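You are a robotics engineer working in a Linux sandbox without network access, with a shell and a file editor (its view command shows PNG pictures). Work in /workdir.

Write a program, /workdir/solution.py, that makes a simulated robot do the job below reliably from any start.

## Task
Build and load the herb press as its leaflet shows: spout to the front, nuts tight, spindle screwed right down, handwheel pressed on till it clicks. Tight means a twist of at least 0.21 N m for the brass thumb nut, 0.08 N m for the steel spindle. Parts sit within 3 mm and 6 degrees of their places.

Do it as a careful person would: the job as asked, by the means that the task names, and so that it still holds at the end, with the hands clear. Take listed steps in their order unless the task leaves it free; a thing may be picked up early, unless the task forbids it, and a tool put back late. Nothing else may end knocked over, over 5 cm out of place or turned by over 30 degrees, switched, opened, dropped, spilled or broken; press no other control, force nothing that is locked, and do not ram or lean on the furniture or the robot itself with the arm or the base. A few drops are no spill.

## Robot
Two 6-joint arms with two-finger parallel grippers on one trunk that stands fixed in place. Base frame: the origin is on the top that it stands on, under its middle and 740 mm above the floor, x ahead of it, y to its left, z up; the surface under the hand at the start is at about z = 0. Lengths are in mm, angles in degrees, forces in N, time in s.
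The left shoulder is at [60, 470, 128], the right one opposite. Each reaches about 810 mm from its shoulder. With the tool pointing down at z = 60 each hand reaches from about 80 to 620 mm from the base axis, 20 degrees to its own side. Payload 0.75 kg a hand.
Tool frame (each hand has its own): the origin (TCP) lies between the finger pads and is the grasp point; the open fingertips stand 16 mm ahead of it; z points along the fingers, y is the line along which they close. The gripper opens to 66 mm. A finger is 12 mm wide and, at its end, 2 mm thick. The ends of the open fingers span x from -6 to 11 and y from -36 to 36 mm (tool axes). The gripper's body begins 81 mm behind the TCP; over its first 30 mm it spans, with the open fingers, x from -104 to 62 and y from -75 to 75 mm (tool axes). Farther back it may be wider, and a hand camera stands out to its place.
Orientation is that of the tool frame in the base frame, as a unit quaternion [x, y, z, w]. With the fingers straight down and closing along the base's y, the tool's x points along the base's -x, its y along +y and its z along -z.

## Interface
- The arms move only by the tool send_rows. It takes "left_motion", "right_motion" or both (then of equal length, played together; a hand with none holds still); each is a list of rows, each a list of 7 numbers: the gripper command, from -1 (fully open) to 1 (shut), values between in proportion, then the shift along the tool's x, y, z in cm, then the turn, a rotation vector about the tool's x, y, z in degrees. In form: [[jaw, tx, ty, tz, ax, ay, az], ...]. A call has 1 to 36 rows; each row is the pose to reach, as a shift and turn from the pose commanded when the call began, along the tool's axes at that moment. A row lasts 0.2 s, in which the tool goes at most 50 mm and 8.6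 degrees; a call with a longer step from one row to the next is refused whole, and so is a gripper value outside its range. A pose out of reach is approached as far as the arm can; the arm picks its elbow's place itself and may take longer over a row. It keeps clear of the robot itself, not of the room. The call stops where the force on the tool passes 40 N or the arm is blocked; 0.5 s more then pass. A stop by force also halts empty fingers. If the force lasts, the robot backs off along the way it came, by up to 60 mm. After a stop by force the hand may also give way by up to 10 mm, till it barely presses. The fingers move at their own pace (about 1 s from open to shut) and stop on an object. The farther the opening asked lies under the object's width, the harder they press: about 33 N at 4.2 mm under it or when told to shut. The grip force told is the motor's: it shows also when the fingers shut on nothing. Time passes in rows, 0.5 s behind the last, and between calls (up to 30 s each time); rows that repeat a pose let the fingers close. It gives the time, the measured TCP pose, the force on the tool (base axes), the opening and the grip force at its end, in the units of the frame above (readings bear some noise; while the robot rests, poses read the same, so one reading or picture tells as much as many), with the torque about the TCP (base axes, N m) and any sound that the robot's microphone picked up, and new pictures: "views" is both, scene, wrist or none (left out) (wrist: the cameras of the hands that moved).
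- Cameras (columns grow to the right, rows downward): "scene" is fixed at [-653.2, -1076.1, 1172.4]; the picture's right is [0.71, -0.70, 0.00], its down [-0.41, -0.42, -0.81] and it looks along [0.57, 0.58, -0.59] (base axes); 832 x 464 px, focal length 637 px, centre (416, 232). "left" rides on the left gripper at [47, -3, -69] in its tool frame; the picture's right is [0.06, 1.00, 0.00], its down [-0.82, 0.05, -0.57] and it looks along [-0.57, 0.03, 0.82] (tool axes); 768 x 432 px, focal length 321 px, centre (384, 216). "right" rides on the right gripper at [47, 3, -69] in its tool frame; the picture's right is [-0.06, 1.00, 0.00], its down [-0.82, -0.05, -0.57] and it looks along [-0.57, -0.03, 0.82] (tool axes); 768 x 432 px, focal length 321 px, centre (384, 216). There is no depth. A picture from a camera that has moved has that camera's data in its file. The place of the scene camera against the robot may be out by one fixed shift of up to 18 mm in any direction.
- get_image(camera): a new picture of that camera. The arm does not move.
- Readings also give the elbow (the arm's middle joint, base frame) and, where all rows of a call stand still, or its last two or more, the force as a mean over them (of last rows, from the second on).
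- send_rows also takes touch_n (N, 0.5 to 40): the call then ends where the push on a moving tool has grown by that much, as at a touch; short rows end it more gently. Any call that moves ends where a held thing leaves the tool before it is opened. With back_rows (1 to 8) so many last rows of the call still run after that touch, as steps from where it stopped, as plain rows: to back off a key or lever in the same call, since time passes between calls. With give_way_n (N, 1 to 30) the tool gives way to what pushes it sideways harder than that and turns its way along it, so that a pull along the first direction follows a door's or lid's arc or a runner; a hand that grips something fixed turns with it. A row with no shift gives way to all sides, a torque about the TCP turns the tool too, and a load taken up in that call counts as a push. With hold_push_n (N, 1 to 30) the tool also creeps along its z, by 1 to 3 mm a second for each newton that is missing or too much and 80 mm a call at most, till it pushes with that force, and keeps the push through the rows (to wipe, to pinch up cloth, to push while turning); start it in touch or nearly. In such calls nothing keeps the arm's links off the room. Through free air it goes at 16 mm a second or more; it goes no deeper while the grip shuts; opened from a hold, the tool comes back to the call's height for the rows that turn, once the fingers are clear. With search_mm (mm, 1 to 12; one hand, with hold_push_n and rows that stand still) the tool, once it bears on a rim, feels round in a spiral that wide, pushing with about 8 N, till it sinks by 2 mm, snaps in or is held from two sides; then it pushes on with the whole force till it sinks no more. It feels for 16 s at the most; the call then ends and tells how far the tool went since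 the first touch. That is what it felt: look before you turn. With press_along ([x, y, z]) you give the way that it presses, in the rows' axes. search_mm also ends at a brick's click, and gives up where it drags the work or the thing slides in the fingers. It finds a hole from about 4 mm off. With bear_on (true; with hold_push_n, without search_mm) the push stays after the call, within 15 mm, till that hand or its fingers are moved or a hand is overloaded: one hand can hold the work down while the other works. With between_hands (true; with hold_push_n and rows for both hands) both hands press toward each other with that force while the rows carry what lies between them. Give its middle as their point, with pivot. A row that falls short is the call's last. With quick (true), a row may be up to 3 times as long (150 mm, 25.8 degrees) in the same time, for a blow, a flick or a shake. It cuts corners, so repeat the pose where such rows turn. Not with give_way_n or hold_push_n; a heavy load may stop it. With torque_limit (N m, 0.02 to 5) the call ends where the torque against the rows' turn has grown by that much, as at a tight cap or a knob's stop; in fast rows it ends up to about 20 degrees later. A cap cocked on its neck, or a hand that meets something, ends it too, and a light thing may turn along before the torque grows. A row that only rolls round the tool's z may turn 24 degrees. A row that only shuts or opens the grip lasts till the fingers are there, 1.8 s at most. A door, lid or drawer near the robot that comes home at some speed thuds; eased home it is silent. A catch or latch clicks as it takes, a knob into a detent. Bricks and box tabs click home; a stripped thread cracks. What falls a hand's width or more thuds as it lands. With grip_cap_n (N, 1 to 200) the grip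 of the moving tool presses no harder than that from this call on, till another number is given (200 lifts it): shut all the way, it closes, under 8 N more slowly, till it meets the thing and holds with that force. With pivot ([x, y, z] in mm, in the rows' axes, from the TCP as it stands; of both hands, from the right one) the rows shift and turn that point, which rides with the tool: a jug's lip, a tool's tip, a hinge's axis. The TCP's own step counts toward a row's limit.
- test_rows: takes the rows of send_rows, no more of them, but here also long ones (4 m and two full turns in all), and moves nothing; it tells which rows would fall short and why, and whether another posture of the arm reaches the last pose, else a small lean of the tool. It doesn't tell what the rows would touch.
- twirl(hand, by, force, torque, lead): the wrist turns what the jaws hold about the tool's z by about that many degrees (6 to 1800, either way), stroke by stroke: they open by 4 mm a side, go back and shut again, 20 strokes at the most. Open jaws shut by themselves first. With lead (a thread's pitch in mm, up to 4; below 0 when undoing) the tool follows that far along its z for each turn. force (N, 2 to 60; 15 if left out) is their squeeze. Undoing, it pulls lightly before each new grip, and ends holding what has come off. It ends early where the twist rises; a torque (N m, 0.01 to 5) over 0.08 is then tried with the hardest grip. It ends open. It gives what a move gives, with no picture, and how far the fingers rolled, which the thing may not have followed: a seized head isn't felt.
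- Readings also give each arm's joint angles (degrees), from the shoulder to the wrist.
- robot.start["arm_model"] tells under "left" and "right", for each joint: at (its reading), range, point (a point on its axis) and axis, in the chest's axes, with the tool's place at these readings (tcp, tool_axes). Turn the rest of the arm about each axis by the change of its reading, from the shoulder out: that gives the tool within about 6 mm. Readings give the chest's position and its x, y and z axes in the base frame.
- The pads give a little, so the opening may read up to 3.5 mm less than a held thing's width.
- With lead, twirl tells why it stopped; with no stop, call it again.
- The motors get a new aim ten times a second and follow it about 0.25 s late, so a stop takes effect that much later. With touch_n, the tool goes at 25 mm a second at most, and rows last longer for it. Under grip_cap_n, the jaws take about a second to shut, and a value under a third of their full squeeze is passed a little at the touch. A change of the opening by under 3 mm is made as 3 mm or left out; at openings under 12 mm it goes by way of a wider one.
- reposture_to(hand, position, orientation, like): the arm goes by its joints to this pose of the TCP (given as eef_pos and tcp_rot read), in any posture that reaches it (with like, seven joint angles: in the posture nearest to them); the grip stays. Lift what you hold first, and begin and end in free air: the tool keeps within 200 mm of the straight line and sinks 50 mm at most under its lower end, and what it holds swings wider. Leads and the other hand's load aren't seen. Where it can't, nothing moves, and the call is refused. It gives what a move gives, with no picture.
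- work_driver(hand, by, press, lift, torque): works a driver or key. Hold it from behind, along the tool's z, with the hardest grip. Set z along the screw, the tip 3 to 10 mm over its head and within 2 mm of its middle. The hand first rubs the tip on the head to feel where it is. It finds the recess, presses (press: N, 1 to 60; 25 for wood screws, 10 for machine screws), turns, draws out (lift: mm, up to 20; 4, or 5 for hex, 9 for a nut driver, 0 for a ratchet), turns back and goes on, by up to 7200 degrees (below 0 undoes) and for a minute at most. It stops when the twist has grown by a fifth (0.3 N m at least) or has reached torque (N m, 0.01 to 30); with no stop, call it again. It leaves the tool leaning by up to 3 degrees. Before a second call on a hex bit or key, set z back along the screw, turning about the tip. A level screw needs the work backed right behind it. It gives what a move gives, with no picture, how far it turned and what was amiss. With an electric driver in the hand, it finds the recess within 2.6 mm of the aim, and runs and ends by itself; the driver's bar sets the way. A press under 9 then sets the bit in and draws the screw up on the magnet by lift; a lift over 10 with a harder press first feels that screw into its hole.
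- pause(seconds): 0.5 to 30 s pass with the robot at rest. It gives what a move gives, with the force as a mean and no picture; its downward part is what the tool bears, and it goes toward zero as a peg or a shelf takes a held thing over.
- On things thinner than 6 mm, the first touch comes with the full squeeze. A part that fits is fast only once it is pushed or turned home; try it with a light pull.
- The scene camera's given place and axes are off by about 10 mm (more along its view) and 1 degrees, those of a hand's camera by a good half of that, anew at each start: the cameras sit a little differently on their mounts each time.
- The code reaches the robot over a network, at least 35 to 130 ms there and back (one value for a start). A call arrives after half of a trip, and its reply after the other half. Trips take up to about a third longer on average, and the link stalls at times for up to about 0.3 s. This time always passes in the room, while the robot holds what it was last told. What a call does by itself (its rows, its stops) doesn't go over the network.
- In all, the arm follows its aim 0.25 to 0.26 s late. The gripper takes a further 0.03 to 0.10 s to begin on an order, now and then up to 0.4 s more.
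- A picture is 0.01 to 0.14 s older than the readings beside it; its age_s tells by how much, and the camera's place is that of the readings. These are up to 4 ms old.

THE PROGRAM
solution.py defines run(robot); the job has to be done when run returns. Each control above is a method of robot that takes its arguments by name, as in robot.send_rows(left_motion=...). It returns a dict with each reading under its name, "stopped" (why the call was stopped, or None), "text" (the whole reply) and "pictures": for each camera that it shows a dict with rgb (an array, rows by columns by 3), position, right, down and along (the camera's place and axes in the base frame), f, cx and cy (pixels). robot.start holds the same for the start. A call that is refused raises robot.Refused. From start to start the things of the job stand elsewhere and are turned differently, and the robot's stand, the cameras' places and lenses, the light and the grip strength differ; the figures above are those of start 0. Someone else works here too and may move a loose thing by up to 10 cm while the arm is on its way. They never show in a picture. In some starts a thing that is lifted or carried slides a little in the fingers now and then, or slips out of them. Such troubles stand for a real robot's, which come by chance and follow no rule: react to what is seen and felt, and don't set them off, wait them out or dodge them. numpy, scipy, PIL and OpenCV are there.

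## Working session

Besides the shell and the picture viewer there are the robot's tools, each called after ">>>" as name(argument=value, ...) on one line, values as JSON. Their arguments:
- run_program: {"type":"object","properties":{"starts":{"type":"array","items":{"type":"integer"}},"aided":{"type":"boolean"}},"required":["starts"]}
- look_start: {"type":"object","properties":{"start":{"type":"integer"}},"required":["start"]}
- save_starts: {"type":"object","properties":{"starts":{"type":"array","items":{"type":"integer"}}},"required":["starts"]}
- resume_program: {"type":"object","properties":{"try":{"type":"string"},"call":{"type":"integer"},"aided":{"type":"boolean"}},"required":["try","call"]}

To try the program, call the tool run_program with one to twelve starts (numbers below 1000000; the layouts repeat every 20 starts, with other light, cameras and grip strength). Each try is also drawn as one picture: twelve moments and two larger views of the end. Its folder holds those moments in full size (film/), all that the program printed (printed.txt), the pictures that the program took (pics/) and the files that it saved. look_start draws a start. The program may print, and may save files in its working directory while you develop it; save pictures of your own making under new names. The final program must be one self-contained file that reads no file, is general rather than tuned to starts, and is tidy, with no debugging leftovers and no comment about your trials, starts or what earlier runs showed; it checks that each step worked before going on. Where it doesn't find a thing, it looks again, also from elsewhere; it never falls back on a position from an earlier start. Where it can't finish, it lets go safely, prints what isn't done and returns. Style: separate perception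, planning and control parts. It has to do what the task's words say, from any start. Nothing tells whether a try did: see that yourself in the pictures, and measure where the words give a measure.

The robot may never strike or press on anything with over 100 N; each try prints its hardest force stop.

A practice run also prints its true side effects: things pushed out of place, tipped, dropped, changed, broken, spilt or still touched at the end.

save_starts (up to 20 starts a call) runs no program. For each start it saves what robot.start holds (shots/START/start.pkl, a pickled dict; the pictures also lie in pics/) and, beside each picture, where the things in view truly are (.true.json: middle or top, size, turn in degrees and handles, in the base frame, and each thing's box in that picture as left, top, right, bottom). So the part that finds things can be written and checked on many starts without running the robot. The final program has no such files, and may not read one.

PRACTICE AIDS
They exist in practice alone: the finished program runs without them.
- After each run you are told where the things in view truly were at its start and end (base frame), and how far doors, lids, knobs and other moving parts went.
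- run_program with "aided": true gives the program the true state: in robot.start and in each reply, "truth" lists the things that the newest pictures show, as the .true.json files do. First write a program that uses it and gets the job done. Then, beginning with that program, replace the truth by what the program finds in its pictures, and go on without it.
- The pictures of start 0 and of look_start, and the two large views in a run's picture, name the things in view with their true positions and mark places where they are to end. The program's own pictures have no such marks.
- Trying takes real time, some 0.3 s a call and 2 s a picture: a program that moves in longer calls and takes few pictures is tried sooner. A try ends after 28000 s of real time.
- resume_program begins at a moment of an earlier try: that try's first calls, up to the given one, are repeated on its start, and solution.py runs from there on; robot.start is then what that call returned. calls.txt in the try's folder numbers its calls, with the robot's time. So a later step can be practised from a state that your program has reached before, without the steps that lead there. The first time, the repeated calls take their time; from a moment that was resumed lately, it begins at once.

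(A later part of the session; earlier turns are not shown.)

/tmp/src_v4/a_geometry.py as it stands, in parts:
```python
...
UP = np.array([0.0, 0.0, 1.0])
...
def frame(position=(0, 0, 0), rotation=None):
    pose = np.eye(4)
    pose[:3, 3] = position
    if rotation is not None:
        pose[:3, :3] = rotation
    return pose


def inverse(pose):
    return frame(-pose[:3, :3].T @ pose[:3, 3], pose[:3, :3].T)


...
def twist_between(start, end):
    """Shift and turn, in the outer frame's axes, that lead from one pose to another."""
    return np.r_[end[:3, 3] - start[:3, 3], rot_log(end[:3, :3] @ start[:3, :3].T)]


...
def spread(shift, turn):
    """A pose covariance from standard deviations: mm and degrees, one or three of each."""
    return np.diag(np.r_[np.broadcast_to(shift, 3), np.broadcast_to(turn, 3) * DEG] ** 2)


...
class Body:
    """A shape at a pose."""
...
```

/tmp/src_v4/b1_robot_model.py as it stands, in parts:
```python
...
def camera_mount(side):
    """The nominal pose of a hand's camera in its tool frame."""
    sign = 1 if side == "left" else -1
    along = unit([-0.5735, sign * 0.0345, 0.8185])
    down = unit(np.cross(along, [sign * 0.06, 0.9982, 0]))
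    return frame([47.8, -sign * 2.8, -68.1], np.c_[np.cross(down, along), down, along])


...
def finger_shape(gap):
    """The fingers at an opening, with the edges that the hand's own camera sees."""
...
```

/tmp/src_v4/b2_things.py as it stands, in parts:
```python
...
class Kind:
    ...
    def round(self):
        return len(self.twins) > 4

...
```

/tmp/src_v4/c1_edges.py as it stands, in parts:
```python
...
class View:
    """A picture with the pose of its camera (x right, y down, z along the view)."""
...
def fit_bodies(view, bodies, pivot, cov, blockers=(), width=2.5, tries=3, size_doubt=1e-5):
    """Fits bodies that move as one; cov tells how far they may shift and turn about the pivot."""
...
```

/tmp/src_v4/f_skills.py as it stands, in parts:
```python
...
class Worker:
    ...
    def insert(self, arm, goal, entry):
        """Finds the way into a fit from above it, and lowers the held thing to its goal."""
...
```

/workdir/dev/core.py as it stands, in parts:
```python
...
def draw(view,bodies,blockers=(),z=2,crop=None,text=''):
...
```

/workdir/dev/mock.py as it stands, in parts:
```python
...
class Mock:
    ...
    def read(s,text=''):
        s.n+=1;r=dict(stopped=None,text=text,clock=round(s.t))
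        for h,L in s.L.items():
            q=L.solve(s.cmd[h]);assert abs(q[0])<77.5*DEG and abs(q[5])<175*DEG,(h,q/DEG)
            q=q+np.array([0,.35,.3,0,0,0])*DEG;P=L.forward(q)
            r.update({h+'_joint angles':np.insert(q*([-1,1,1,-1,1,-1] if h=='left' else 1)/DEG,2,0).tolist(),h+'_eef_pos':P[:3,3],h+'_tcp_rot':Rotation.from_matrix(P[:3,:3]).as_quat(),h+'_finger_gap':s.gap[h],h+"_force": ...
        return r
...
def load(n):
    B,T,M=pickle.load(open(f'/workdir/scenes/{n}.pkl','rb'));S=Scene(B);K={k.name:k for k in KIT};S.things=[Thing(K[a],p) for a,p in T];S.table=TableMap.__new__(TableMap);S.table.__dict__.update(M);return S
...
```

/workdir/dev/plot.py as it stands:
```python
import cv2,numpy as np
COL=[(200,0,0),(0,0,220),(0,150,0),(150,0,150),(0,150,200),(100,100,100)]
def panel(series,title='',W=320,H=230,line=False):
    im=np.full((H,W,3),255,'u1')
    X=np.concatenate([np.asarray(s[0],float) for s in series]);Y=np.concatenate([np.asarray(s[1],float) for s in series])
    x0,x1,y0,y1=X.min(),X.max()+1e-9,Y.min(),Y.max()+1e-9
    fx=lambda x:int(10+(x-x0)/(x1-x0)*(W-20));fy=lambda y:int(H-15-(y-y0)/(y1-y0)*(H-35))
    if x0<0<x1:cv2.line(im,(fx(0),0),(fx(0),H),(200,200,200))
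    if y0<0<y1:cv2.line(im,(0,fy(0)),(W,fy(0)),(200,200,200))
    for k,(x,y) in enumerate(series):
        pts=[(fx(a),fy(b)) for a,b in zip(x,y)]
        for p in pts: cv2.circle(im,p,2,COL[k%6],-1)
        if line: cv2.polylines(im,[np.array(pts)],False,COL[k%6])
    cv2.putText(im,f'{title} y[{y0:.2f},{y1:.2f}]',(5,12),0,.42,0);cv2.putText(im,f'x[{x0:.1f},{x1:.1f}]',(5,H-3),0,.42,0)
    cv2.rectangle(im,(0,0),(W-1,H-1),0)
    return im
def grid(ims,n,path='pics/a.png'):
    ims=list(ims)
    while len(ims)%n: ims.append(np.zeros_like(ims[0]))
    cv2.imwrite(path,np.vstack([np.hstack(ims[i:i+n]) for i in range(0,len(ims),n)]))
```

```bash
cd /workdir && cat dev/replay.py | head -40; cat > /tmp/m.py <<'E'
import sys;sys.path.insert(0,'dev')
exec(open('dev/core.py').read())
P,base=pickle.load(open('runs/067_start51005/log.pkl','rb'))
ims=[]
for i,p in enumerate(P):
    rgb=cv2.imdecode(p['jpg'],1)[:,:,::-1]
    pic=dict(rgb=rgb,f=p['f'],cx=384,cy=216)
    nominal=camera_mount(p['side'])
    view=View(pic,nominal)
    fit=fit_bodies(view,[Body(finger_shape(round(p['gap'],1)))],view.eye,spread(4,0.4),width=9)
    if i<26 or i in(30,31,36,37):
        print(i,p['side'],p['gap'],round(p['f'],1),round(fit.score,2),fit.count,twist_between(nominal,inverse(fit.motion)@nominal)*[1,1,1,57,57,57],twist_between(nominal,p['mount'])*[1,1,1,57,57,57])
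    if i in(0,2,25,31):
        ims.append(draw(View(pic,p['mount']),[Body(finger_shape(round(p['gap'],1)))],z=1.2))
cv2.imwrite('pics/a.png',np.vstack([np.hstack(ims[:2]),np.hstack(ims[2:])]))
E
timeout 200 python3 /tmp/m.py; cat runs/067_start51005/pics/000_left.json; cat runs/067_start51005/pics/000_right.json
```

```text
# replays logged searches with the old and the new finder: python3 dev/replay.py k n
import os;os.environ['OMP_NUM_THREADS']=os.environ['OPENBLAS_NUM_THREADS']='1'
import sys,types,pickle,re,glob,numpy as np,cv2
cv2.setNumThreads(1)
def mod(name,f):
    m=types.ModuleType(name);sys.modules[name]=m;exec(compile(open(f).read(),name,'exec'),m.__dict__);return m
M=[mod('old','/tmp/solution_v3.py'),mod('new','solution.py')]
def lv(m,p):
    s=m.Shot.__new__(m.Shot);m.View.__init__(s,dict(rgb=cv2.imdecode(p['jpg'],1)[:,:,::-1],f=p['f'],cx=384,cy=216),p['tool']@p['mount'],[m.Body(m.finger_shape(round(p['gap'])),p['tool'])])
    s.tool=p['tool'];s.camera=type('C',(),dict(wood=p['wood']));s.doubt=lambda pt:m.spread(.5,.1);return s
cases=[]
for tr in sorted(glob.glob('runs/0[345]*/trace.txt')):
    run=tr.split('/')[1]
    if not os.path.exists(f'runs/{run}/log.pkl') or int(run[:3])<33: continue
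    ids=[];seen=[]
    for l in open(tr):
        ids+=map(int,re.findall(r'pic(\d+)',l));f=re.search(r'find (\d+) ([\d.]+) \[(.*?)\].* err\[(.*?)\] true\[(.*?)\] tilt (\S+)',l)
        if f and int(f[1])>=4 and np.linalg.norm(np.array(f[4].split(),float))<12 and (f[5] not in seen):
            seen.append(f[5]);cases.append((run,ids[-4:],np.array(f[5].split(),float),f[6],f[2]))
for run,ids,c,tilt,was in cases[int(sys.argv[1])::int(sys.argv[2])]:
    P,B=pickle.load(open(f'runs/{run}/log.pkl','rb'));o=np.array([350,round(B[1,3]/50)*50,0])
    T=[t for i in ids for t in P[i]['truth'] or [] if np.linalg.norm(t['centre']-o-c)<2.5]
    if not T: continue
    c=c+B[:3,3];out=[]
    for m in M:
        K={k.name:k for k in m.KIT};kind=[k for k in m.KIT if k.name.split()[-1]==T[0]['name'].split()[-1]][0]
        things=P[ids[-1]]['things'];me=min([i for i,(n,p) in enumerate(things) if n==kind.name],key=lambda i:np.linalg.norm(things[i][1][:2,3]-c[:2]))
        known=m.base_bodies(B)+m.ROBOT_BODIES+[m.Body(K[n].shape,p) for i,(n,p) in enumerate(things) if i!=me]
        tb=m.TableMap.__new__(m.TableMap);tb.__dict__.update(pickle.load(open(f'runs/{run}/scene.pkl','rb'))[2])
        if not hasattr(tb,'leaflets'): tb.leaflets=tb.height>90
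        for use,reach in((ids[:2],170),(ids,45+kind.span)):
            s,p=m.find_stray([lv(m,P[i]) for i in use],m.Thing(kind,m.frame(),misses=[np.zeros(3)]),known,tb,c+[9,-7,0],reach);t=m.Thing(kind,p)
            out.append(f'{s:.2f}/{np.linalg.norm(t.middle-(p[:3,0]*10.5 if kind is m.PAN else 0)-c):.0f}/{m.tilt_of(p)/m.DEG:.0f}')
    print(run,kind.name,(c-B[:3,3]).round(),'tilt',tilt,'far old/new',out[0],out[2],' near',out[1],out[3],flush=True)
0 left 66.0 320.6 0.52 192 [-11.8    1.44  -2.77   0.07   0.28  -0.96] [-11.65   1.31  -3.24   0.13   0.25  -0.99]
1 left 66.0 320.6 0.44 192 [ -8.3   -1.14 -11.7   -0.01   0.04  -0.45] [-11.65   1.31  -3.24   0.13   0.25  -0.99]
2 left 66.0 320.6 0.48 192 [ -9.33  -2.49 -12.58  -0.14   0.28  -1.63] [-11.65   1.31  -3.24   0.13   0.25  -0.99]
3 left 66.0 320.6 0.52 192 [-10.12  -1.3   -9.54  -0.09   0.3   -1.43] [-11.65   1.31  -3.24   0.13   0.25  -0.99]
4 left 66.0 320.6 0.58 192 [-11.66   1.32  -3.22   0.14   0.25  -0.99] [-11.65   1.31  -3.24   0.13   0.25  -0.99]
5 left 66.0 320.6 0.56 192 [-12.35   2.34   0.51   0.01   0.04  -0.84] [-11.65   1.31  -3.24   0.13   0.25  -0.99]
6 left 66.0 320.6 0.45 192 [ -9.82  -1.71 -10.63  -0.11   0.28  -1.5 ] [-11.65   1.31  -3.24   0.13   0.25  -0.99]
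7 left 66.0 320.6 0.47 192 [-10.72   9.57  -6.94  -0.08   0.21   0.33] [-11.65   1.31  -3.24   0.13   0.25  -0.99]
8 left 66.0 320.6 0.51 192 [-11.21   0.49  -4.33  -0.15   0.12  -1.14] [-11.65   1.31  -3.24   0.13   0.25  -0.99]
9 right 66.0 320.6 0.89 192 [-1.3  -0.47 -3.49  0.48 -0.49 -0.16] [-1.31 -0.55 -3.49  0.46 -0.49 -0.17]
10 right 66.0 320.6 0.89 192 [-1.33 -0.55 -3.52  0.43 -0.46 -0.17] [-1.31 -0.55 -3.49  0.46 -0.49 -0.17]
11 right 66.0 320.6 0.88 192 [-1.29 -0.52 -3.46  0.46 -0.5  -0.17] [-1.31 -0.55 -3.49  0.46 -0.49 -0.17]
12 right 66.0 320.6 0.9 192 [-1.31 -0.55 -3.47  0.46 -0.49 -0.2 ] [-1.31 -0.55 -3.49  0.46 -0.49 -0.17]
13 right 66.0 320.6 0.89 192 [-1.35 -0.55 -3.49  0.45 -0.45 -0.19] [-1.31 -0.55 -3.49  0.46 -0.49 -0.17]
14 right 66.0 320.6 0.82 192 [-1.37 -0.55 -3.51  0.42 -0.44 -0.17] [-1.31 -0.55 -3.49  0.46 -0.49 -0.17]
15 right 66.0 320.6 0.83 192 [-1.23 -0.41 -3.5   0.51 -0.54 -0.16] [-1.31 -0.55 -3.49  0.46 -0.49 -0.17]
16 right 66.0 320.6 0.9 192 [-1.3  -0.56 -3.48  0.44 -0.49 -0.19] [-1.31 -0.55 -3.49  0.46 -0.49 -0.17]
17 right 66.0 320.6 0.82 192 [-1.29 -0.53 -3.51  0.47 -0.49 -0.18] [-1.31 -0.55 -3.49  0.46 -0.49 -0.17]
18 right 15.6 320.6 0.86 192 [-1.27 -0.3  -4.04  0.5  -0.33  0.01] [-1.31 -0.55 -3.49  0.46 -0.49 -0.17]
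19 right 15.6 320.6 0.86 192 [-1.2  -0.27 -4.15  0.5  -0.35  0.04] [-1.31 -0.55 -3.49  0.46 -0.49 -0.17]
20 right 3.2 320.6 0.79 192 [-3.43 -0.66  1.27  0.31 -0.31 -0.06] [-1.31 -0.55 -3.49  0.46 -0.49 -0.17]
21 right 3.2 320.6 0.75 192 [-3.48 -0.67  1.22  0.31 -0.27 -0.06] [-1.31 -0.55 -3.49  0.46 -0.49 -0.17]
22 right 3.2 320.6 0.76 192 [-3.07 -0.72  0.35  0.32 -0.3  -0.12] [-1.31 -0.55 -3.49  0.46 -0.49 -0.17]
23 right 12.2 320.6 0.86 192 [-0.92 -0.28 -5.11  0.49 -0.27  0.03] [-1.31 -0.55 -3.49  0.46 -0.49 -0.17]
24 left 66.0 320.6 0.5 192 [-10.36  -1.14  -9.42  -0.1    0.48  -1.37] [-11.65   1.31  -3.24   0.13   0.25  -0.99]
25 left 66.0 320.6 0.48 192 [ -9.93  -1.56 -11.08   0.04   0.47  -1.46] [-11.65   1.31  -3.24   0.13   0.25  -0.99]
30 left 66.0 320.6 0.55 192 [-11.03   0.1   -5.4   -0.16   0.2   -1.21] [-11.65   1.31  -3.24   0.13   0.25  -0.99]
31 left 66.0 320.6 0.49 192 [-9.82  1.02 -4.82 -0.19 -0.2  -0.11] [-11.65   1.31  -3.24   0.13   0.25  -0.99]
36 left 65.7 320.6 0.49 192 [-9.7   1.08 -5.26 -0.1  -0.17 -0.05] [-11.65   1.31  -3.24   0.13   0.25  -0.99]
37 left 65.7 320.6 0.45 192 [ -8.37  -1.   -11.73   0.05   0.09  -0.44] [-11.65   1.31  -3.24   0.13   0.25  -0.99]
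{"position": [275.0, 138.1, 342.8], "right": [-0.0551, 0.9984, 0.0133], "down": [0.8225, 0.0378, 0.5675], "along": [0.5661, 0.0422, -0.8233], "f": 320.6, "cx": 384.0, "cy": 216.0, "age_s": 0.082}{"position": [277.4, -136.6, 344.4], "right": [0.0561, 0.9984, -0.0107], "down": [0.8225, -0.0402, 0.5674], "along": [0.5661, -0.0406, -0.8234], "f": 320.6, "cx": 384.0, "cy": 216.0, "age_s": 0.086}
```

View /workdir/pics/a.png

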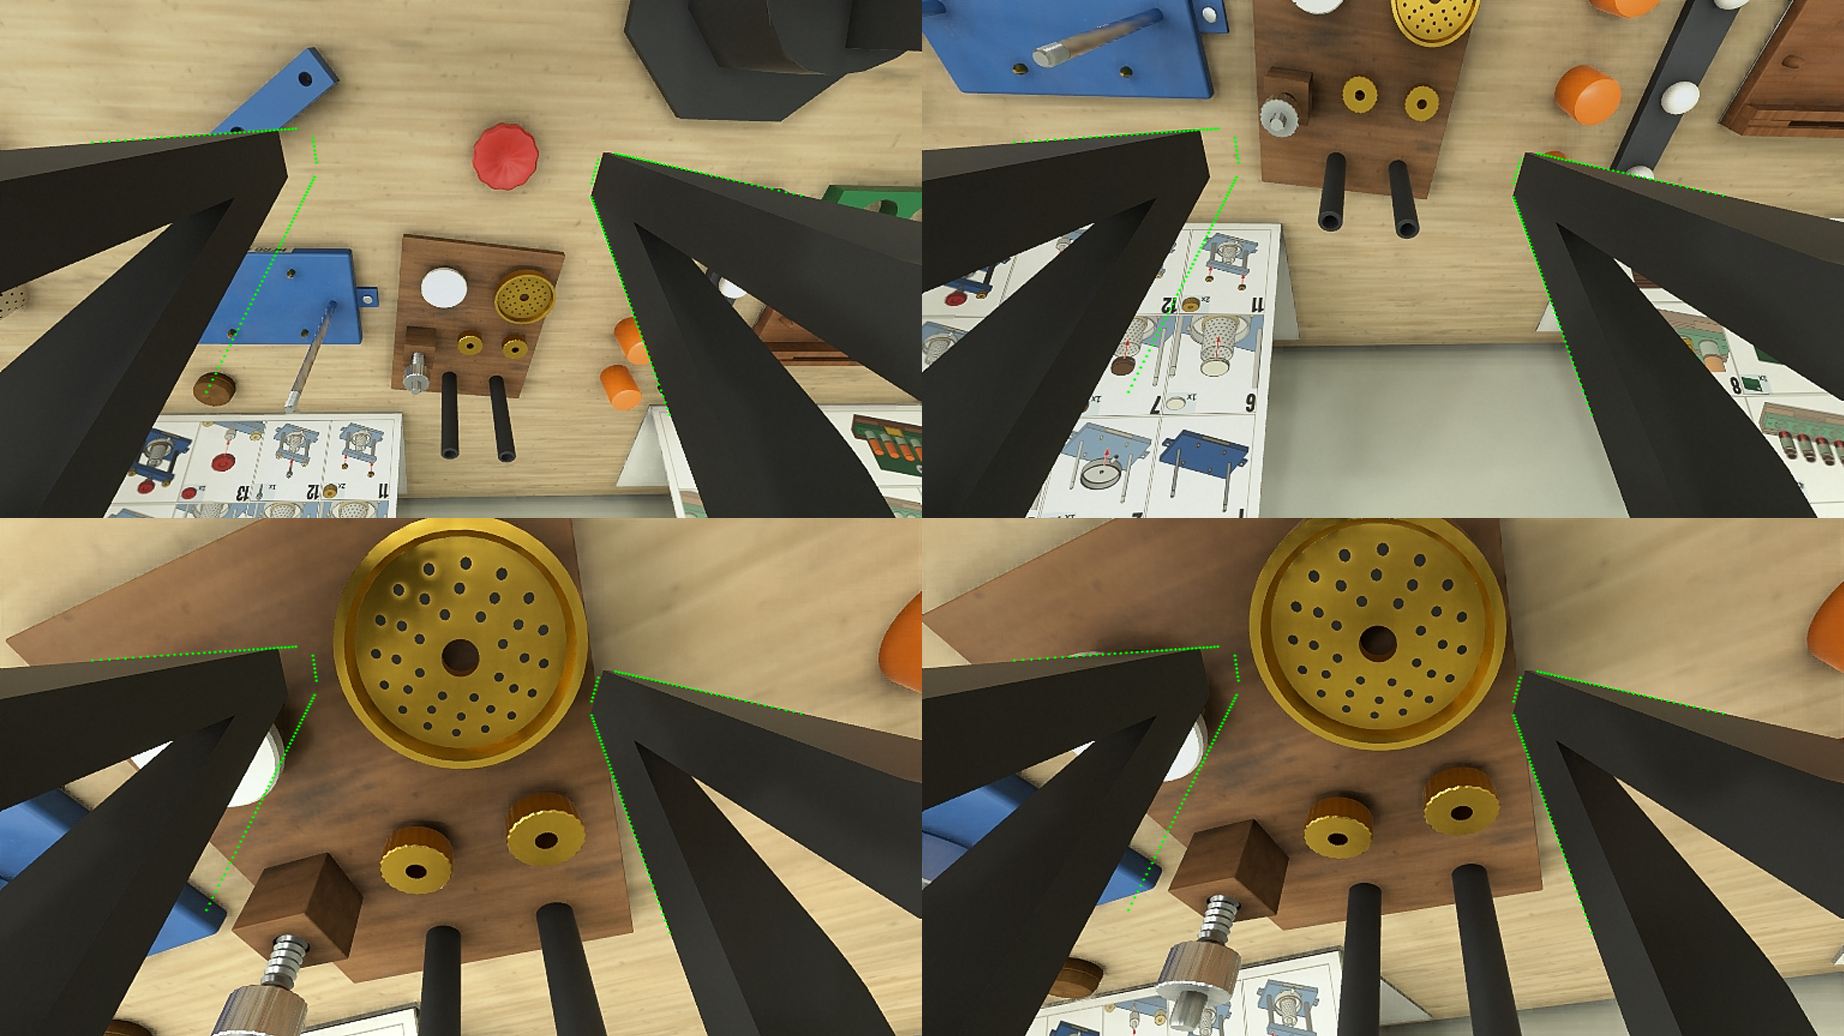

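```bash
cd /workdir && sed -n 676,889p solution.py; ls shots | wc -l; nproc; free -m
```

```text
# Perception: fitting shapes to the edges in a picture
# ======================================================================================

class View:
    """A picture with the pose of its camera (x right, y down, z along the view)."""

    def __init__(self, picture, pose, blockers=()):
        self.rgb = np.ascontiguousarray(picture["rgb"], np.uint8)
        self.focal = float(picture["f"])
        self.centre = np.array([picture["cx"], picture["cy"]]) - 0.5
        self.pose = pose
        self.blockers = list(blockers)

    @property
    def eye(self):
        return self.pose[:3, 3]

    def project(self, points):
        local = (np.asarray(points, float) - self.eye) @ self.pose[:3, :3]
        depth = np.maximum(local[..., 2], 1e-3)
        return self.centre + self.focal * local[..., :2] / depth[..., None], depth

    def within(self, pixels, margin=3):
        size = np.array(self.rgb.shape[1::-1])
        return np.all((pixels > margin) & (pixels < size - 1 - margin), axis=-1)

    def sees(self, points, blockers=()):
        """Which points lie in the picture with nothing known in front of them."""
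        pixels, depth = self.project(points)
        seen = self.within(pixels) & (depth > 15)
        for body in (*self.blockers, *blockers):
            seen[seen] = ~body.crossed(self.eye, points[seen] - self.eye, 0.99, 1.0)
        return seen

    def colours(self, pixels):
        return sample(self.rgb, pixels).astype(float)

    @functools.lru_cache(maxsize=6)
    def slopes(self, blur):
        """Colour gradients along x and y, as a share of the brightness nearby."""
        smooth = cv2.GaussianBlur(self.rgb.astype(np.float32), (0, 0), blur)
        level = cv2.GaussianBlur(smooth.mean(axis=2), (0, 0), 7)[..., None] + 40
        gain = max(blur, 1.0) / (8 * level)
        return cv2.Sobel(smooth, -1, 1, 0) * gain, cv2.Sobel(smooth, -1, 0, 1) * gain

    def contrast(self, pixels, normals, tints, blur):
        """Edge strength, 0 to 1, across each sample's normal at each of its trial pixels."""
        gx, gy = (sample(slope, pixels) for slope in self.slopes(blur))
        nx, ny = (normals[:, i, None, None].astype(np.float32) for i in (0, 1))
        across, along = gx * nx + gy * ny, gy * nx - gx * ny
        plain = np.sqrt((across ** 2).sum(axis=2)) * 0.7
        tinted = -(across * tints[:, None, :].astype(np.float32)).sum(axis=2)
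        strength = np.where(tints.any(axis=1)[:, None], tinted, plain)
        strength = np.maximum(strength - 0.35 * np.sqrt((along ** 2).sum(axis=2)) - 0.004, 0)
        return strength / (strength + 0.04)


def sample(image, pixels):
    flat = np.clip(pixels, -1, 4000).astype(np.float32).reshape(-1, 2)
    rows = np.pad(flat, ((0, 256 - len(flat) % 256), (0, 0))).reshape(-1, 256, 2)
    values = cv2.remap(image, rows, None, cv2.INTER_LINEAR, borderMode=cv2.BORDER_REPLICATE)
    return values.reshape(-1, 3)[:len(flat)].reshape(np.shape(pixels)[:-1] + (3,))


@dataclass
class Outline:
    """The edge samples of some bodies that a view should show."""
    points: np.ndarray
    pixels: np.ndarray
    normals: np.ndarray
    tints: np.ndarray
    index: np.ndarray
    total: int

    def __len__(self):
        return len(self.points)


def outline(view, bodies, blockers=(), margin=1.0):
    """Finds the visible edge samples; those on a tinted silhouette get outward normals."""
    eye, columns, total = view.eye, [], 0
    for body in bodies:
        points, tangents, straight = body.shape.edges(carry(inverse(body.pose), eye))
        points, tangents = carry(body.pose, points), tangents @ body.pose[:3, :3].T
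        index = total + np.arange(len(points))
        total += len(points)
        pixels, depth = view.project(points)
        rays = points - eye
        lengths = np.linalg.norm(rays, axis=1)
        sideways = np.cross(rays / lengths[:, None], tangents)
        keep = view.within(pixels) & (depth > 15) & (np.linalg.norm(sideways, axis=1) > 0.15)
        for other in bodies:
            keep &= ~other.crossed(eye, rays, 1 - 1.5 / lengths, -0.25 if other is body else 0.1)
        for other in (*view.blockers, *blockers):
            keep &= ~other.crossed(eye, rays, 1 - 1.5 / lengths, margin)
        points, pixels, rays, index, straight = (a[keep] for a in (points, pixels, rays, index, straight))
        sideways = unit(sideways[keep])
        sign = np.zeros(len(points))
        if body.shape.tint.any() or body.shape.soft:
            for side in (-1, 1):
                sign -= side * body.crossed(eye, rays + 0.9 * side * sideways, np.inf)
        step = view.project(points + tangents[keep] * 0.1)[0] - pixels
        normals = unit(np.c_[-step[:, 1], step[:, 0]])
        outward = view.project(points + 0.1 * sideways * np.where(sign < 0, -1, 1)[:, None])[0] - pixels
        normals *= np.where((normals * outward).sum(axis=1) < 0, -1, 1)[:, None]
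        tints, shown = np.outer((sign != 0) & straight, body.shape.tint), (sign != 0) | (not body.shape.soft)
        columns.append([a[shown] for a in (points, pixels, normals, tints, index)])
    return Outline(*(np.concatenate(column) for column in zip(*columns)), total)


def pixel_jacobian(view, points, pivot):
    """How the pixels of points move with a small twist of them about the pivot."""
    local = (points - view.eye) @ view.pose[:3, :3]
    axes = view.pose[:3, :3].T
    by_shift = axes[None, :2] - local[:, :2, None] / local[:, 2, None, None] * axes[None, 2:]
    by_shift = by_shift * (view.focal / local[:, 2, None, None])
    return np.concatenate([by_shift, np.cross((points - pivot)[:, None, :], by_shift)], axis=2)


def edge_candidates(view, edges, reach, blur):
    """Offsets along each normal at which the picture has an edge, and their strengths."""
    step = 0.5 if reach < 6 else 1.0
    offsets = np.arange(-reach - step, reach + 1.5 * step, step)
    trial = edges.pixels[:, None] + offsets[None, :, None] * edges.normals[:, None]
    profile = view.contrast(trial, edges.normals, edges.tints, blur)
    before, here, after = profile[:, :-2], profile[:, 1:-1], profile[:, 2:]
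    peak = (here > before) & (here >= after)
    fraction = 0.5 * (after - before) / np.maximum(2 * here - before - after, 1e-6)
    return offsets[1:-1] + step * np.where(peak, fraction, 0), np.where(peak, here, 0)


@dataclass
class Fit:
    """The motion that lays bodies onto a picture, and how well the picture bears it out.

    score counts all edges alike; balanced gives as much weight to those in the direction that matches worst.
    """
    motion: np.ndarray
    information: np.ndarray
    score: float
    balanced: float
    seen: float
    count: int


NO_FIT = Fit(np.eye(4), np.zeros((6, 6)), 0.0, 0.0, 0.0, 0)


def best_slides(view, edges, pivot, cov, count):
    """Twists that slide the whole outline to where it meets most edges, best first."""
    mean = pixel_jacobian(view, edges.points, pivot).mean(axis=0)
    play = mean @ cov @ mean.T
    reach = np.minimum(2.8 * np.sqrt(np.diag(play)), 90)
    if reach.max() < 2.5:
        return [np.zeros(6)]
    step, blur = (1.0, 0.8) if reach.max() < 12 else (2.0, 1.5) if reach.max() < 50 else (3.0, 2.2)
    xs, ys = (step * np.arange(-np.ceil(r / step), np.ceil(r / step) + 1) for r in reach)
    slides = np.stack(np.meshgrid(xs, ys), axis=-1)
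    flat = slides.reshape(-1, 2)
    some = slice(None, None, len(edges) // 160 + 1)
    trial = edges.pixels[some, None] + flat[None]
    score = view.contrast(trial, edges.normals[some], edges.tints[some], blur).mean(axis=0)
    score = score * np.exp(-0.02 * np.einsum("ni,ij,nj->n", flat, np.linalg.inv(play), flat))
    score = score.reshape(slides.shape[:2])
    peaks = np.argwhere((score == ndimage.maximum_filter(score, 5)) & (score >= 0.7 * score.max()))
    peaks = sorted(map(tuple, peaks), key=lambda p: -score[p])[:count]
    return [cov @ mean.T @ np.linalg.solve(play, slides[p]) for p in peaks]


def refine(view, bodies, pivot, cov, twist, blockers, widths, size_doubt):
    """Draws an outline onto the edges near it, looking less and less far around.

    A seventh unknown lets the outline swell, so that an error of size isn't taken for one of distance.
    """
    prior, swell = np.linalg.inv(linalg.block_diag(cov, size_doubt ** 2)), 0.0
    for width in widths:
        move = motion(twist, pivot)
        edges = outline(view, [body.moved(move) for body in bodies], blockers)
        if len(edges) < 8:
            return NO_FIT
        offsets, strengths = edge_candidates(view, edges, np.ceil(2.5 * width + 1), 0.8 if width < 3 else 1.5)
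        rows = np.einsum("ni,nij->nj", edges.normals, pixel_jacobian(view, edges.points, pivot + twist[:3]))
        rows = np.c_[rows, (rows[:, :3] * (edges.points - edges.points.mean(axis=0))).sum(axis=1)]
        change = np.r_[np.zeros(6), swell]
        for _ in range(4):
            miss = offsets - (rows @ change)[:, None]
            share = strengths ** 2 * np.exp(-0.5 * (miss / width) ** 2)
            weight = share.sum(axis=1) / (share.sum(axis=1) + 0.12)
            aim = (share * offsets).sum(axis=1) / (share.sum(axis=1) + 1e-9)
            weighted = rows.T * (weight / max(width, 1.3) ** 2)
            information = weighted @ rows
            change = np.linalg.solve(information + prior, weighted @ aim - prior @ np.r_[twist, 0])
        twist, swell = np.r_[twist[:3] + change[:3], rot_log(rot_exp(change[3:6]) @ rot_exp(twist[3:]))], change[6]
    support = (strengths * np.exp(-0.5 * (miss / (width + 0.3)) ** 2)).max(axis=1)
    normals, mean = edges.normals, support.mean()
    worst = linalg.eigvalsh(normals.T * support @ normals, normals.T @ normals + 0.1 * np.eye(2))[0]
    likely = np.exp(-0.004 * np.r_[twist, swell] @ prior @ np.r_[twist, swell])
    return Fit(motion(twist, pivot), information[:6, :6], likely * mean, likely * (mean + worst) / 2,
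               len(edges) / edges.total, len(edges))


def fit_bodies(view, bodies, pivot, cov, blockers=(), width=2.5, tries=3, size_doubt=1e-5):
    """Fits bodies that move as one; cov tells how far they may shift and turn about the pivot."""
    edges = outline(view, bodies, blockers)
    if len(edges) < 8:
        return NO_FIT
    finest = 0.8 + bodies[0].shape.ripple * view.focal / view.project(edges.points)[1].mean()
    widths = [max(w, finest) for w in (9, 6, 4, 2.5, 1.6, 1.1, 0.8) if w <= width]
    fits = [refine(view, bodies, pivot, cov, start, blockers, widths, size_doubt)
            for start in best_slides(view, edges, pivot, cov, tries)]
    return max(fits, key=lambda fit: fit.score * min(fit.count / len(edges), 1) ** 0.5, default=NO_FIT)


# ======================================================================================
160
2
               total        used        free      shared  buff/cache   available
Mem:            3984         396        3384          13         456        3588
Swap:              0           0           0
```

```bash
cd /workdir && cat > dev/mounts.py <<'E'
import os;os.environ['OMP_NUM_THREADS']=os.environ['OPENBLAS_NUM_THREADS']='1'
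import sys;sys.path.insert(0,'dev')
exec(open('dev/core.py').read())
import time
cv2.setNumThreads(1)
files=sorted(glob.glob('shots/*/start.pkl'))[int(sys.argv[1])::2]
out=[]
def fit(pic,gap,pose,cov,width):
    view=View(pic,pose)
    f=fit_bodies(view,[Body(finger_shape(round(gap,1)))],view.eye,cov,width=width)
    return f.score,inverse(f.motion)@pose
for f in files:
    s=pickle.load(open(f,'rb'))
    for side in('left','right'):
        pic,gap=s['pictures'][side],s[side+'_finger_gap'];n=camera_mount(side)
        res=[fit(pic,gap,n@frame(d*UP),spread(4,.4),9) for d in(0,-6,6,-12,12,-18,18)]
        b=max(res,key=lambda r:r[0])
        r=fit(pic,gap,b[1],spread(2,.4),2.5)
        out.append((f,side,[x[0] for x in res],twist_between(n,b[1]),r[0],twist_between(n,r[1]),twist_between(n,res[0][1])))
pickle.dump(out,open(f'/tmp/mounts{sys.argv[1]}.pkl','wb'))
E
(timeout 500 python3 dev/mounts.py 0 & timeout 500 python3 dev/mounts.py 1; wait); python3 - <<'E'
import pickle,numpy as np
np.set_printoptions(precision=2,suppress=True,linewidth=200)
o=pickle.load(open('/tmp/mounts0.pkl','rb'))+pickle.load(open('/tmp/mounts1.pkl','rb'))
S=np.array([x[2] for x in o]);T=np.array([x[3] for x in o])*[1,1,1,57,57,57];R=np.array([x[4] for x in o]);T2=np.array([x[5] for x in o])*[1,1,1,57,57,57];T0=np.array([x[6] for x in o])*[1,1,1,57,57,57]
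print(len(o),'sd',T.std(0),'mean',T.mean(0),'max',abs(T).max(0))
print('best score pct',np.percentile(S.max(1),[0,1,5,50]),'refined',np.percentile(R,[0,1,5,50]))
print('refine change',abs(T2-T).max(0),(T2-T).std(0))
for x,s,t,t0 in zip(o,S,T,T0):
    if s[0]<s.max()-.05 or s.max()<.68: print(x[0],x[1],s,t,t0[:3]-t[:3])
E
```

```text
320 sd [4.5  3.48 5.72 0.32 0.3  0.36] mean [-0.8  -0.03 -0.34 -0.03 -0.01  0.04] max [12.72  9.6  16.79  0.97  0.88  0.97]
best score pct [0.7  0.74 0.78 0.87] refined [0.73 0.76 0.79 0.88]
refine change [0.21 0.32 0.14 0.13 0.15 0.11] [0.05 0.1  0.04 0.05 0.04 0.04]
shots/100047/start.pkl left [0.49 0.49 0.47 0.48 0.77 0.32 0.77] [-9.79  4.09 14.23 -0.4   0.13 -0.48] [  6.3    7.71 -18.87]
shots/100065/start.pkl left [0.55 0.53 0.81 0.45 0.83 0.42 0.82] [-9.6   0.88 10.43 -0.26  0.17 -0.42] [ 2.12  3.2  -7.69]
shots/100069/start.pkl left [0.45 0.45 0.45 0.44 0.87 0.41 0.87] [-5.25  3.26 16.79 -0.13  0.29 -0.47] [  7.92  -6.48 -17.72]
shots/100131/start.pkl right [0.48 0.48 0.88 0.44 0.89 0.48 0.89] [-8.31 -2.8  10.44 -0.    0.23  0.81] [  5.96   4.07 -13.73]
shots/100018/start.pkl left [0.58 0.58 0.89 0.52 0.9  0.42 0.89] [-8.22  0.36  8.94 -0.17  0.09 -0.22] [  3.15   4.84 -11.67]
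shots/100044/start.pkl left [0.44 0.44 0.74 0.44 0.75 0.33 0.74] [-11.3    2.68   6.31  -0.2   -0.18   0.33] [  4.32   4.53 -13.59]
shots/100060/start.pkl right [0.59 0.56 0.88 0.52 0.89 0.42 0.9 ] [-9.06  2.15 13.26  0.51  0.25  0.04] [ 0.73 -0.97 -2.47]
shots/100062/start.pkl left [0.45 0.44 0.8  0.43 0.81 0.4  0.81] [-7.14 -0.04 13.32 -0.27  0.2   0.13] [  3.76   6.27 -13.66]
shots/100094/start.pkl right [0.55 0.52 0.81 0.49 0.83 0.44 0.83] [-12.35   2.3   10.77   0.26  -0.47   0.88] [ 1.32 -1.63 -4.98]
shots/100098/start.pkl right [0.54 0.52 0.81 0.42 0.83 0.37 0.84] [-11.52  -1.24  12.84   0.06   0.28  -0.18] [ 1.09 -1.61 -4.35]
shots/100102/start.pkl right [0.55 0.44 0.85 0.44 0.86 0.44 0.87] [-8.79  5.62 14.33  0.   -0.03  0.61] [ 2.88 -3.66 -9.1 ]
shots/100116/start.pkl left [0.5  0.49 0.75 0.44 0.77 0.41 0.78] [-7.66 -6.64 15.19  0.19 -0.19  0.13] [  5.7    3.63 -13.71]
shots/100118/start.pkl right [0.43 0.43 0.55 0.35 0.82 0.31 0.83] [-12.72   2.76  12.86   0.02  -0.34   0.21] [  5.54  -7.87 -22.11]
```

```bash
cd /workdir && sed -n 1065,1339p solution.py
```

```text
# Perception: finding the press, the parts and the bare table
# ======================================================================================

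TABLE_LOW, TABLE_HIGH = np.array([0.0, -600.0]), np.array([760.0, 600.0])


def level_grid(low, high, step, z):
    xs, ys = (np.arange(a, b, step) for a, b in zip(low, high))
    return np.stack(np.broadcast_arrays(xs[:, None], ys[None, :], float(z)), axis=-1)


def likeness(tones, ranges):
    """How well colours match these ranges, from 0 to 1."""
    low, high = np.transpose(ranges)
    excess = np.maximum(np.maximum(low - tones, tones - high), 0) / [0.045, 0.055, 0.12]
    return np.exp(-0.5 * (excess ** 2).sum(axis=-1))


def edge_field(image):
    """The edges of an image as complex numbers: strength from 0 to 1, at twice their angle."""
    slope = cv2.Sobel(image, -1, 1, 0) + 1j * cv2.Sobel(image, -1, 0, 1)
    doubled = (slope ** 2).reshape(*image.shape[:2], -1).sum(axis=2)
    return doubled / (np.abs(doubled) + 0.35)


def level_maps(shots, points, ranges):
    """Lays the shots onto a level grid; gives their mean likeness to a colour, and their mean edges."""
    colour, edges, count = (np.zeros(points.shape[:2], kind) for kind in (float, complex, float))
    for shot in shots:
        seen = shot.sees(points)
        if seen.any():
            window = ndimage.find_objects(seen.astype(int))[0]
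            tones = shot.tones(points[window])
            weight = ndimage.binary_erosion(seen[window]) * 1e5 / ((points[window] - shot.eye) ** 2).sum(axis=2)
            colour[window] += weight * likeness(tones, ranges)
            edges[window] += weight * edge_field(tones * [2, 2, 1])
            count[window] += weight
    return colour / np.maximum(count, 0.3), edges / np.maximum(count, 0.3)


def correlate(image, kernel):
    return cv2.filter2D(image.astype(np.float32), -1, kernel.astype(np.float32), borderType=cv2.BORDER_CONSTANT)


def learn_wood(camera, shots):
    """Takes the commonest colour on the table's plane as that of its wood; the hue where it isn't overexposed."""
    camera.wood = np.zeros(3)
    points = level_grid((100, -400), (500, 400), 10, 0).reshape(-1, 3)
    tones = np.vstack([shot.tones(points[shot.sees(points)]) for shot in shots])
    for _ in range(3):
        wood = np.median(tones, axis=0)
        tones = tones[np.all(np.abs(tones - wood) < (0.3, 0.14, 0.42), axis=1)]
    red = tones[:, 0] + tones[:, 2]
    clear = tones[np.argsort(red)[:max((red < OVEREXPOSED).sum(), 20)]]
    camera.wood = np.r_[np.median(clear[:, :2], axis=0), wood[2]]


def blue_plate(shots):
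    """The rough pose of the base, from where the shots show most blue; None if there is too little."""
    points = level_grid(TABLE_LOW, TABLE_HIGH, 4, PLATE_TOP)
    blue = level_maps(shots, points, DEEP_BLUE)[0]
    plate, found = np.pad(np.ones((29, 47)), ((14, 14), (5, 5))) / (29 * 47), []
    for yaw in range(-40, 41, 5):
        share = correlate(blue, ndimage.rotate(plate, yaw, reshape=False, order=1))
        cell = np.unravel_index(share.argmax(), share.shape)
        found.append((share[cell] - 0.002 * abs(yaw), frame(points[cell] * [1, 1, 0], rot_z(yaw * DEG))))
    share, pose = max(found, key=lambda item: item[0])
    return pose if share > 0.45 else None


def base_bodies(pose):
    return [Body(shape, pose) for shape in BASE_SHAPES]


def sight_base(shot, base, blockers=()):
    """Teaches a hand where it is from the base in its picture; tells whether the base was seen."""
    calibration, tcp = shot.camera.calibration, shot.tool[:3, 3]
    width = 9 if len(calibration.sightings) < 3 else 4
    fit = fit_bodies(shot, base_bodies(base), tcp, 2 * shot.doubt(tcp), blockers, width, tries=4)
    if fit.score < (0.42 if fit.count >= 70 else 0.55) or fit.count < 35:
        return False
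    calibration.add(shot.q, inverse(fit.motion) @ shot.tool, fit.information)
    shot.update()
    return True


def calibrate(camera, shots, rough, base):
    """Calibrates a hand from its shots of the base, which it has seen at about the rough pose."""
    shots = sorted(shots, key=lambda shot: -len(outline(shot, base_bodies(rough))))
    fits = [fit_bodies(shot, base_bodies(rough), rough[:3, 3], spread(9, 3), width=9, tries=4) for shot in shots[:3]]
    fit, first = max(zip(fits, shots), key=lambda pair: pair[0].score * pair[0].count ** 0.25)
    if fit.score < 0.38:
        return False
    camera.calibration.add(first.q, base @ inverse(fit.motion @ rough) @ first.tool, np.linalg.inv(spread(0.5, 0.2)))
    for shot in shots:
        shot.update()
        sight_base(shot, base)
    return len(camera.calibration.sightings) > 2


@functools.lru_cache(maxsize=None)
def stencils(kind, tilt, step):
    """For each way that a part may face: its yaw and the kernels that match its patch, surround and rim from above."""
    found, fine = [], 3
    for yaw in np.arange(0, 1 if kind.round and plumb(rot_y(tilt)) else 360, 7.5) * DEG:
        body = Body(kind.shape, frame(rotation=rot_z(yaw) @ rot_y(tilt)))
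        half = int(np.abs(body.cloud[:, :2]).max() / step) + 6
        reach = (half + (fine - 1) / (2 * fine)) * step
        cells = level_grid((-reach, -reach), (reach + 0.1, reach + 0.1), step / fine, 0)
        covered = body.crossed(1e5 * UP, cells.reshape(-1, 3) - 1e5 * UP, 2.0).reshape(cells.shape[:2])
        inside = cv2.resize(ndimage.binary_fill_holes(covered) * 1.0, (2 * half + 1,) * 2, interpolation=cv2.INTER_AREA)
        around = ndimage.binary_dilation(inside > 0, iterations=3) & (inside == 0)
        rim = edge_field(0.2 * inside)
        found.append((yaw, inside / inside.sum(), around / around.sum(), rim / np.abs(rim).sum()))
    return found


def proposals(shots, kind, rest, low, high, count, step=2.5):
    """Poses, resting as given, at which the shots show a patch of the kind's colour and outline."""
    tilt = round(tilt_of(rest), 3)
    points = level_grid(low, high, step, carry(rest, (0, 0, kind.face if tilt < 0.1 else kind.height / 2))[2])
    colour, edges = level_maps(shots, points, kind.tone_at(rest))
    best, yaws = np.zeros((2, *colour.shape))
    for yaw, patch, around, rim in stencils(kind, tilt, step):
        match = np.maximum(correlate(edges.real, rim.real) + correlate(edges.imag, rim.imag), 0)
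        score = match * (correlate(colour, patch) + 0.12) * (1 - 0.9 * correlate(colour, around)) ** 2
        best, yaws = np.maximum(score, best), np.where(score > best, yaw, yaws)
    peaks = np.argwhere((best == ndimage.maximum_filter(best, 9)) & (best > max(0.015, 0.3 * best.max())))
    peaks = sorted(map(tuple, peaks), key=lambda cell: -best[cell])[:count]
    return [frame(points[cell] * [1, 1, 0], rot_z(yaws[cell])) @ rest for cell in peaks]


def face_likeness(shot, thing, blockers=()):
    """How well the colour where the thing shows matches its kind; None if too little of it is in view."""
    cloud, upright = thing.kind.shape.cloud, tilt_of(thing.pose) < 0.3
    points = cloud[cloud[:, 2] > thing.kind.face - 10] if upright else cloud
    points = carry(thing.pose, points * [0.85, 0.85, 1])
    points = points[shot.sees(points, blockers)]
    return likeness(shot.tones(points), thing.kind.tone_at(thing.pose)).mean() if len(points) > 8 else None


def bare_around(shot, thing, blockers):
    """How much of what a shot shows around a thing is wood, as it is around a loose part."""
    outward = (carry(thing.pose, thing.kind.shape.corners) - thing.middle) * [1, 1, 0]
    points = thing.middle * [1, 1, 0] + outward + 14 * unit(outward)
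    tones = shot.tones(points[shot.sees(points, [*blockers, thing.body])])
    wooden = np.max([likeness(tones, wood) for wood in (WOOD, SHADED_WOOD, DARK_WOOD)], axis=0)
    return np.append(wooden, np.ones(len(points) // 8)).mean()


def best_shots(shots, thing, blockers):
    """The few shots that show most of a thing, best first."""
    shown = [(len(outline(shot, [thing.body], blockers)) / np.linalg.norm(thing.middle - shot.eye) ** 0.5, k)
             for k, shot in enumerate(shots) if shot.within(shot.project(thing.middle)[0], -40)]
    return [shots[k] for size, k in sorted(shown, reverse=True)[:3] if size > 0.5 * max(shown)[0]]


def confirm(shots, thing, blockers):
    """Fits a proposed thing in the shots that show it best; gives a score and the thing."""
    kind, pose = thing.kind, thing.pose
    plain = kind.round and plumb(pose)
    scores, twists = [], []
    for shot in best_shots(shots, thing, blockers):
        cov = spread((2.5, 2.5, 1.2), (0.3, 0.3, 0.1 if plain else 6)) + shot.doubt(thing.middle)
        fit = fit_bodies(shot, [thing.body], thing.middle, cov, blockers, 4, 2, size_doubt=0.01)
        colour = face_likeness(shot, Thing(kind, fit.motion @ pose), blockers)
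        if fit.count > 20 and colour is not None:
            doubts = 0.3 + 1.4 * colour, 0.1 + 1.15 * bare_around(shot, thing, blockers), fit.seen / 0.3
            scores.append(fit.balanced * np.minimum(doubts, 1).prod())
            twists.append(twist_between(pose, fit.motion @ pose))
    if not scores:
        return 0.0, thing
    twist = np.average(twists, axis=0, weights=np.power(scores, 4) + 1e-9) * [1, 1, 0, 0, 0, not plain]
    return np.mean(scores), Thing(kind, displaced(pose, twist))


def triangulate(shots, thing, blockers):
    """Fits a thing that may lie on or against something, at any height and tilt, to one shot after the other."""
    thing, cov = Thing(thing.kind, thing.pose), spread((5, 5, 8), 9)
    for _ in range(2):
        for shot in best_shots(shots, thing, blockers):
            doubt = shot.doubt(thing.middle)
            fit = fit_bodies(shot, [thing.body], thing.middle, cov + doubt, blockers, 6, size_doubt=0.01)
            noise = np.linalg.inv(0.1 * fit.information + np.linalg.inv(spread(100, 90))) + doubt
            cov = np.linalg.inv(np.linalg.inv(cov) + np.linalg.inv(noise))
            thing.pose = fit.motion @ thing.pose
    if thing.kind.round:
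        thing.pose = thing.pose @ frame(rotation=rot_z(np.arctan2(thing.pose[2, 1], thing.pose[2, 0])))
    return thing


def matches(shots, kind, rests, known, count, low, high):
    """Places where a part may rest that leave room for the known bodies, as (score, thing), best first."""
    found = [confirm(shots, Thing(kind, pose), known)
             for rest in rests for pose in proposals(shots, kind, rest, low, high, count)
             if not any(body.distance(carry(pose, [(0, 0, kind.face - 2)]))[0] < 4 for body in known)]
    return sorted(found, key=lambda match: -match[0])


def find_laid_out(shots, kind, count, known):
    """So many parts of a kind that rest as they are laid out for the job; doubtful ones count as lost."""
    rests, chosen = [frame(kind.level * UP), *kind.tipped * (kind is SPINDLE)], []
    for score, thing in matches(shots, kind, rests, known, count + 13, TABLE_LOW, TABLE_HIGH):
        if all(np.linalg.norm(thing.middle - other.middle) > 1.6 * kind.radius for other in chosen):
            chosen.append(Thing(kind, thing.pose, lost=score < 0.38))
    anywhere = frame((*(TABLE_LOW + TABLE_HIGH) / 2, 0))
    return (chosen + [Thing(kind, anywhere, lost=True) for _ in range(count)])[:count]


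def guesses(shots, kind, known, centre, reach):
    """A few different ways in which a part may rest near a point; those that lie come both ways round."""
    found = []
    for _, thing in matches(shots, kind, kind.rests, known, 5, centre[:2] - reach, centre[:2] + reach):
        if len(found) < 7 and not any(np.linalg.norm(thing.middle - other.middle) < 25
                                      and abs(thing.pose[2, 2] - other.pose[2, 2]) < 0.01 for other in found):
            found.append(thing)
            if not plumb(thing.pose) and len(kind.twins) <= 24:
                found.append(Thing(kind, motion(np.r_[0, 0, 0, np.pi * UP], thing.middle) @ thing.pose))
    return found


def find_stray(shots, lost, known, table, centre, reach):
    """The score and the likeliest pose, however it rests, of a lost thing within reach of a point.

    The place is that of the best match; of the poses at that place, the one that explains most edges wins.
    A match counts for less if it leans far, where the thing was missed before, and on other things.
    """
    kind, found = lost.kind, [(0.0, lost)]
    siblings = [Thing(kind, body.pose).middle for body in known if body.shape is kind.shape]
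    for thing in guesses(shots, kind, known, centre, reach):
        free = triangulate(shots, thing, known)
        shift = free.middle - thing.middle
        shift[2] = max(shift[2], -thing.body.bounds[0][2]) * (abs(shift[2]) > 4)
        leaning = np.interp(abs(tilt_of(free.pose) - tilt_of(thing.pose)) / DEG, (20, 50), (0.92, 0.6))
        for trust, option in ((1.0, Thing(kind, shifted(thing.pose, shift))), (leaning, free)):
            score, option = confirm(shots, option, known)
            trust *= 0.8 ** sum(np.linalg.norm(option.middle - miss) < 12 for miss in lost.misses[:-1])
            trust *= table.trust_at(option.middle)
            if option.body.bounds[0][2] > -4 and all(np.linalg.norm(option.middle - other) > 14 for other in siblings):
                found.append((trust * score, option))
    score, best = max(found, key=lambda match: match[0])
    shots = best_shots(shots, best, known)
    rivals = [((share - 0.2) * sum(len(outline(shot, [thing.body], known)) for shot in shots), thing.pose)
              for share, thing in found if share >= 0.8 * score and np.linalg.norm(thing.middle - best.middle) < 20]
    return score, max(rivals, key=lambda rival: rival[0])[1]


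class TableMap:
    """Where the table is bare, and how high whatever else stands on it may be."""

    STEP, CLUTTER_HEIGHT, BLOCK_HEIGHT, LEAFLET_HEIGHT, LEAFLET_SLOPE = 6.0, 85.0, 42.0, 280.0, 1.45

    def __init__(self, shots, known):
        self.points = level_grid(TABLE_LOW, TABLE_HIGH, self.STEP, 0)
        bare, board, seen = np.zeros((3, *self.points.shape[:2]), bool)
        for shot in shots:
            visible = shot.sees(self.points, known)
            for cells, tone, z in ((bare, WOOD, 0), (board, DARK_WOOD, BOARD_TOP)):
                alike = ndimage.uniform_filter(likeness(shot.tones(self.points + z * UP), tone), 2) > 0.5
                cells |= ndimage.binary_opening(alike & visible, np.ones((3, 3)))
            seen |= visible
        beside = cKDTree(np.vstack([body.cloud[:, :2] for body in known])).query(self.points[..., :2])[0]
        board = ndimage.binary_dilation(ndimage.binary_closing(board, iterations=3)) & ~bare
        labels, _ = ndimage.label(ndimage.binary_closing(bare | (beside < 16)))
        clear = labels == np.bincount(labels[labels > 0]).argmax()
        self.room = ndimage.distance_transform_edt(clear & ~board) * self.STEP
        clutter = ndimage.binary_opening(~clear & seen)
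        self.height = np.maximum(self.CLUTTER_HEIGHT * ndimage.binary_opening(clutter & ~board),
                                 board * np.where(beside < 36, BOARD_TOP, self.BLOCK_HEIGHT))
        self.foreign = self._large_patches(clutter & (beside > 60))
        self.leaflets = self._find_leaflets(clutter, level_maps(shots, self.points, STEEL)[0])
        run = (np.cumsum(self.leaflets, axis=0)[self.leaflets] + 1) * self.STEP
        self.height[self.leaflets] = np.minimum(self.LEAFLET_SLOPE * run, self.LEAFLET_HEIGHT)
        self.cloud = self._outer_points()
```

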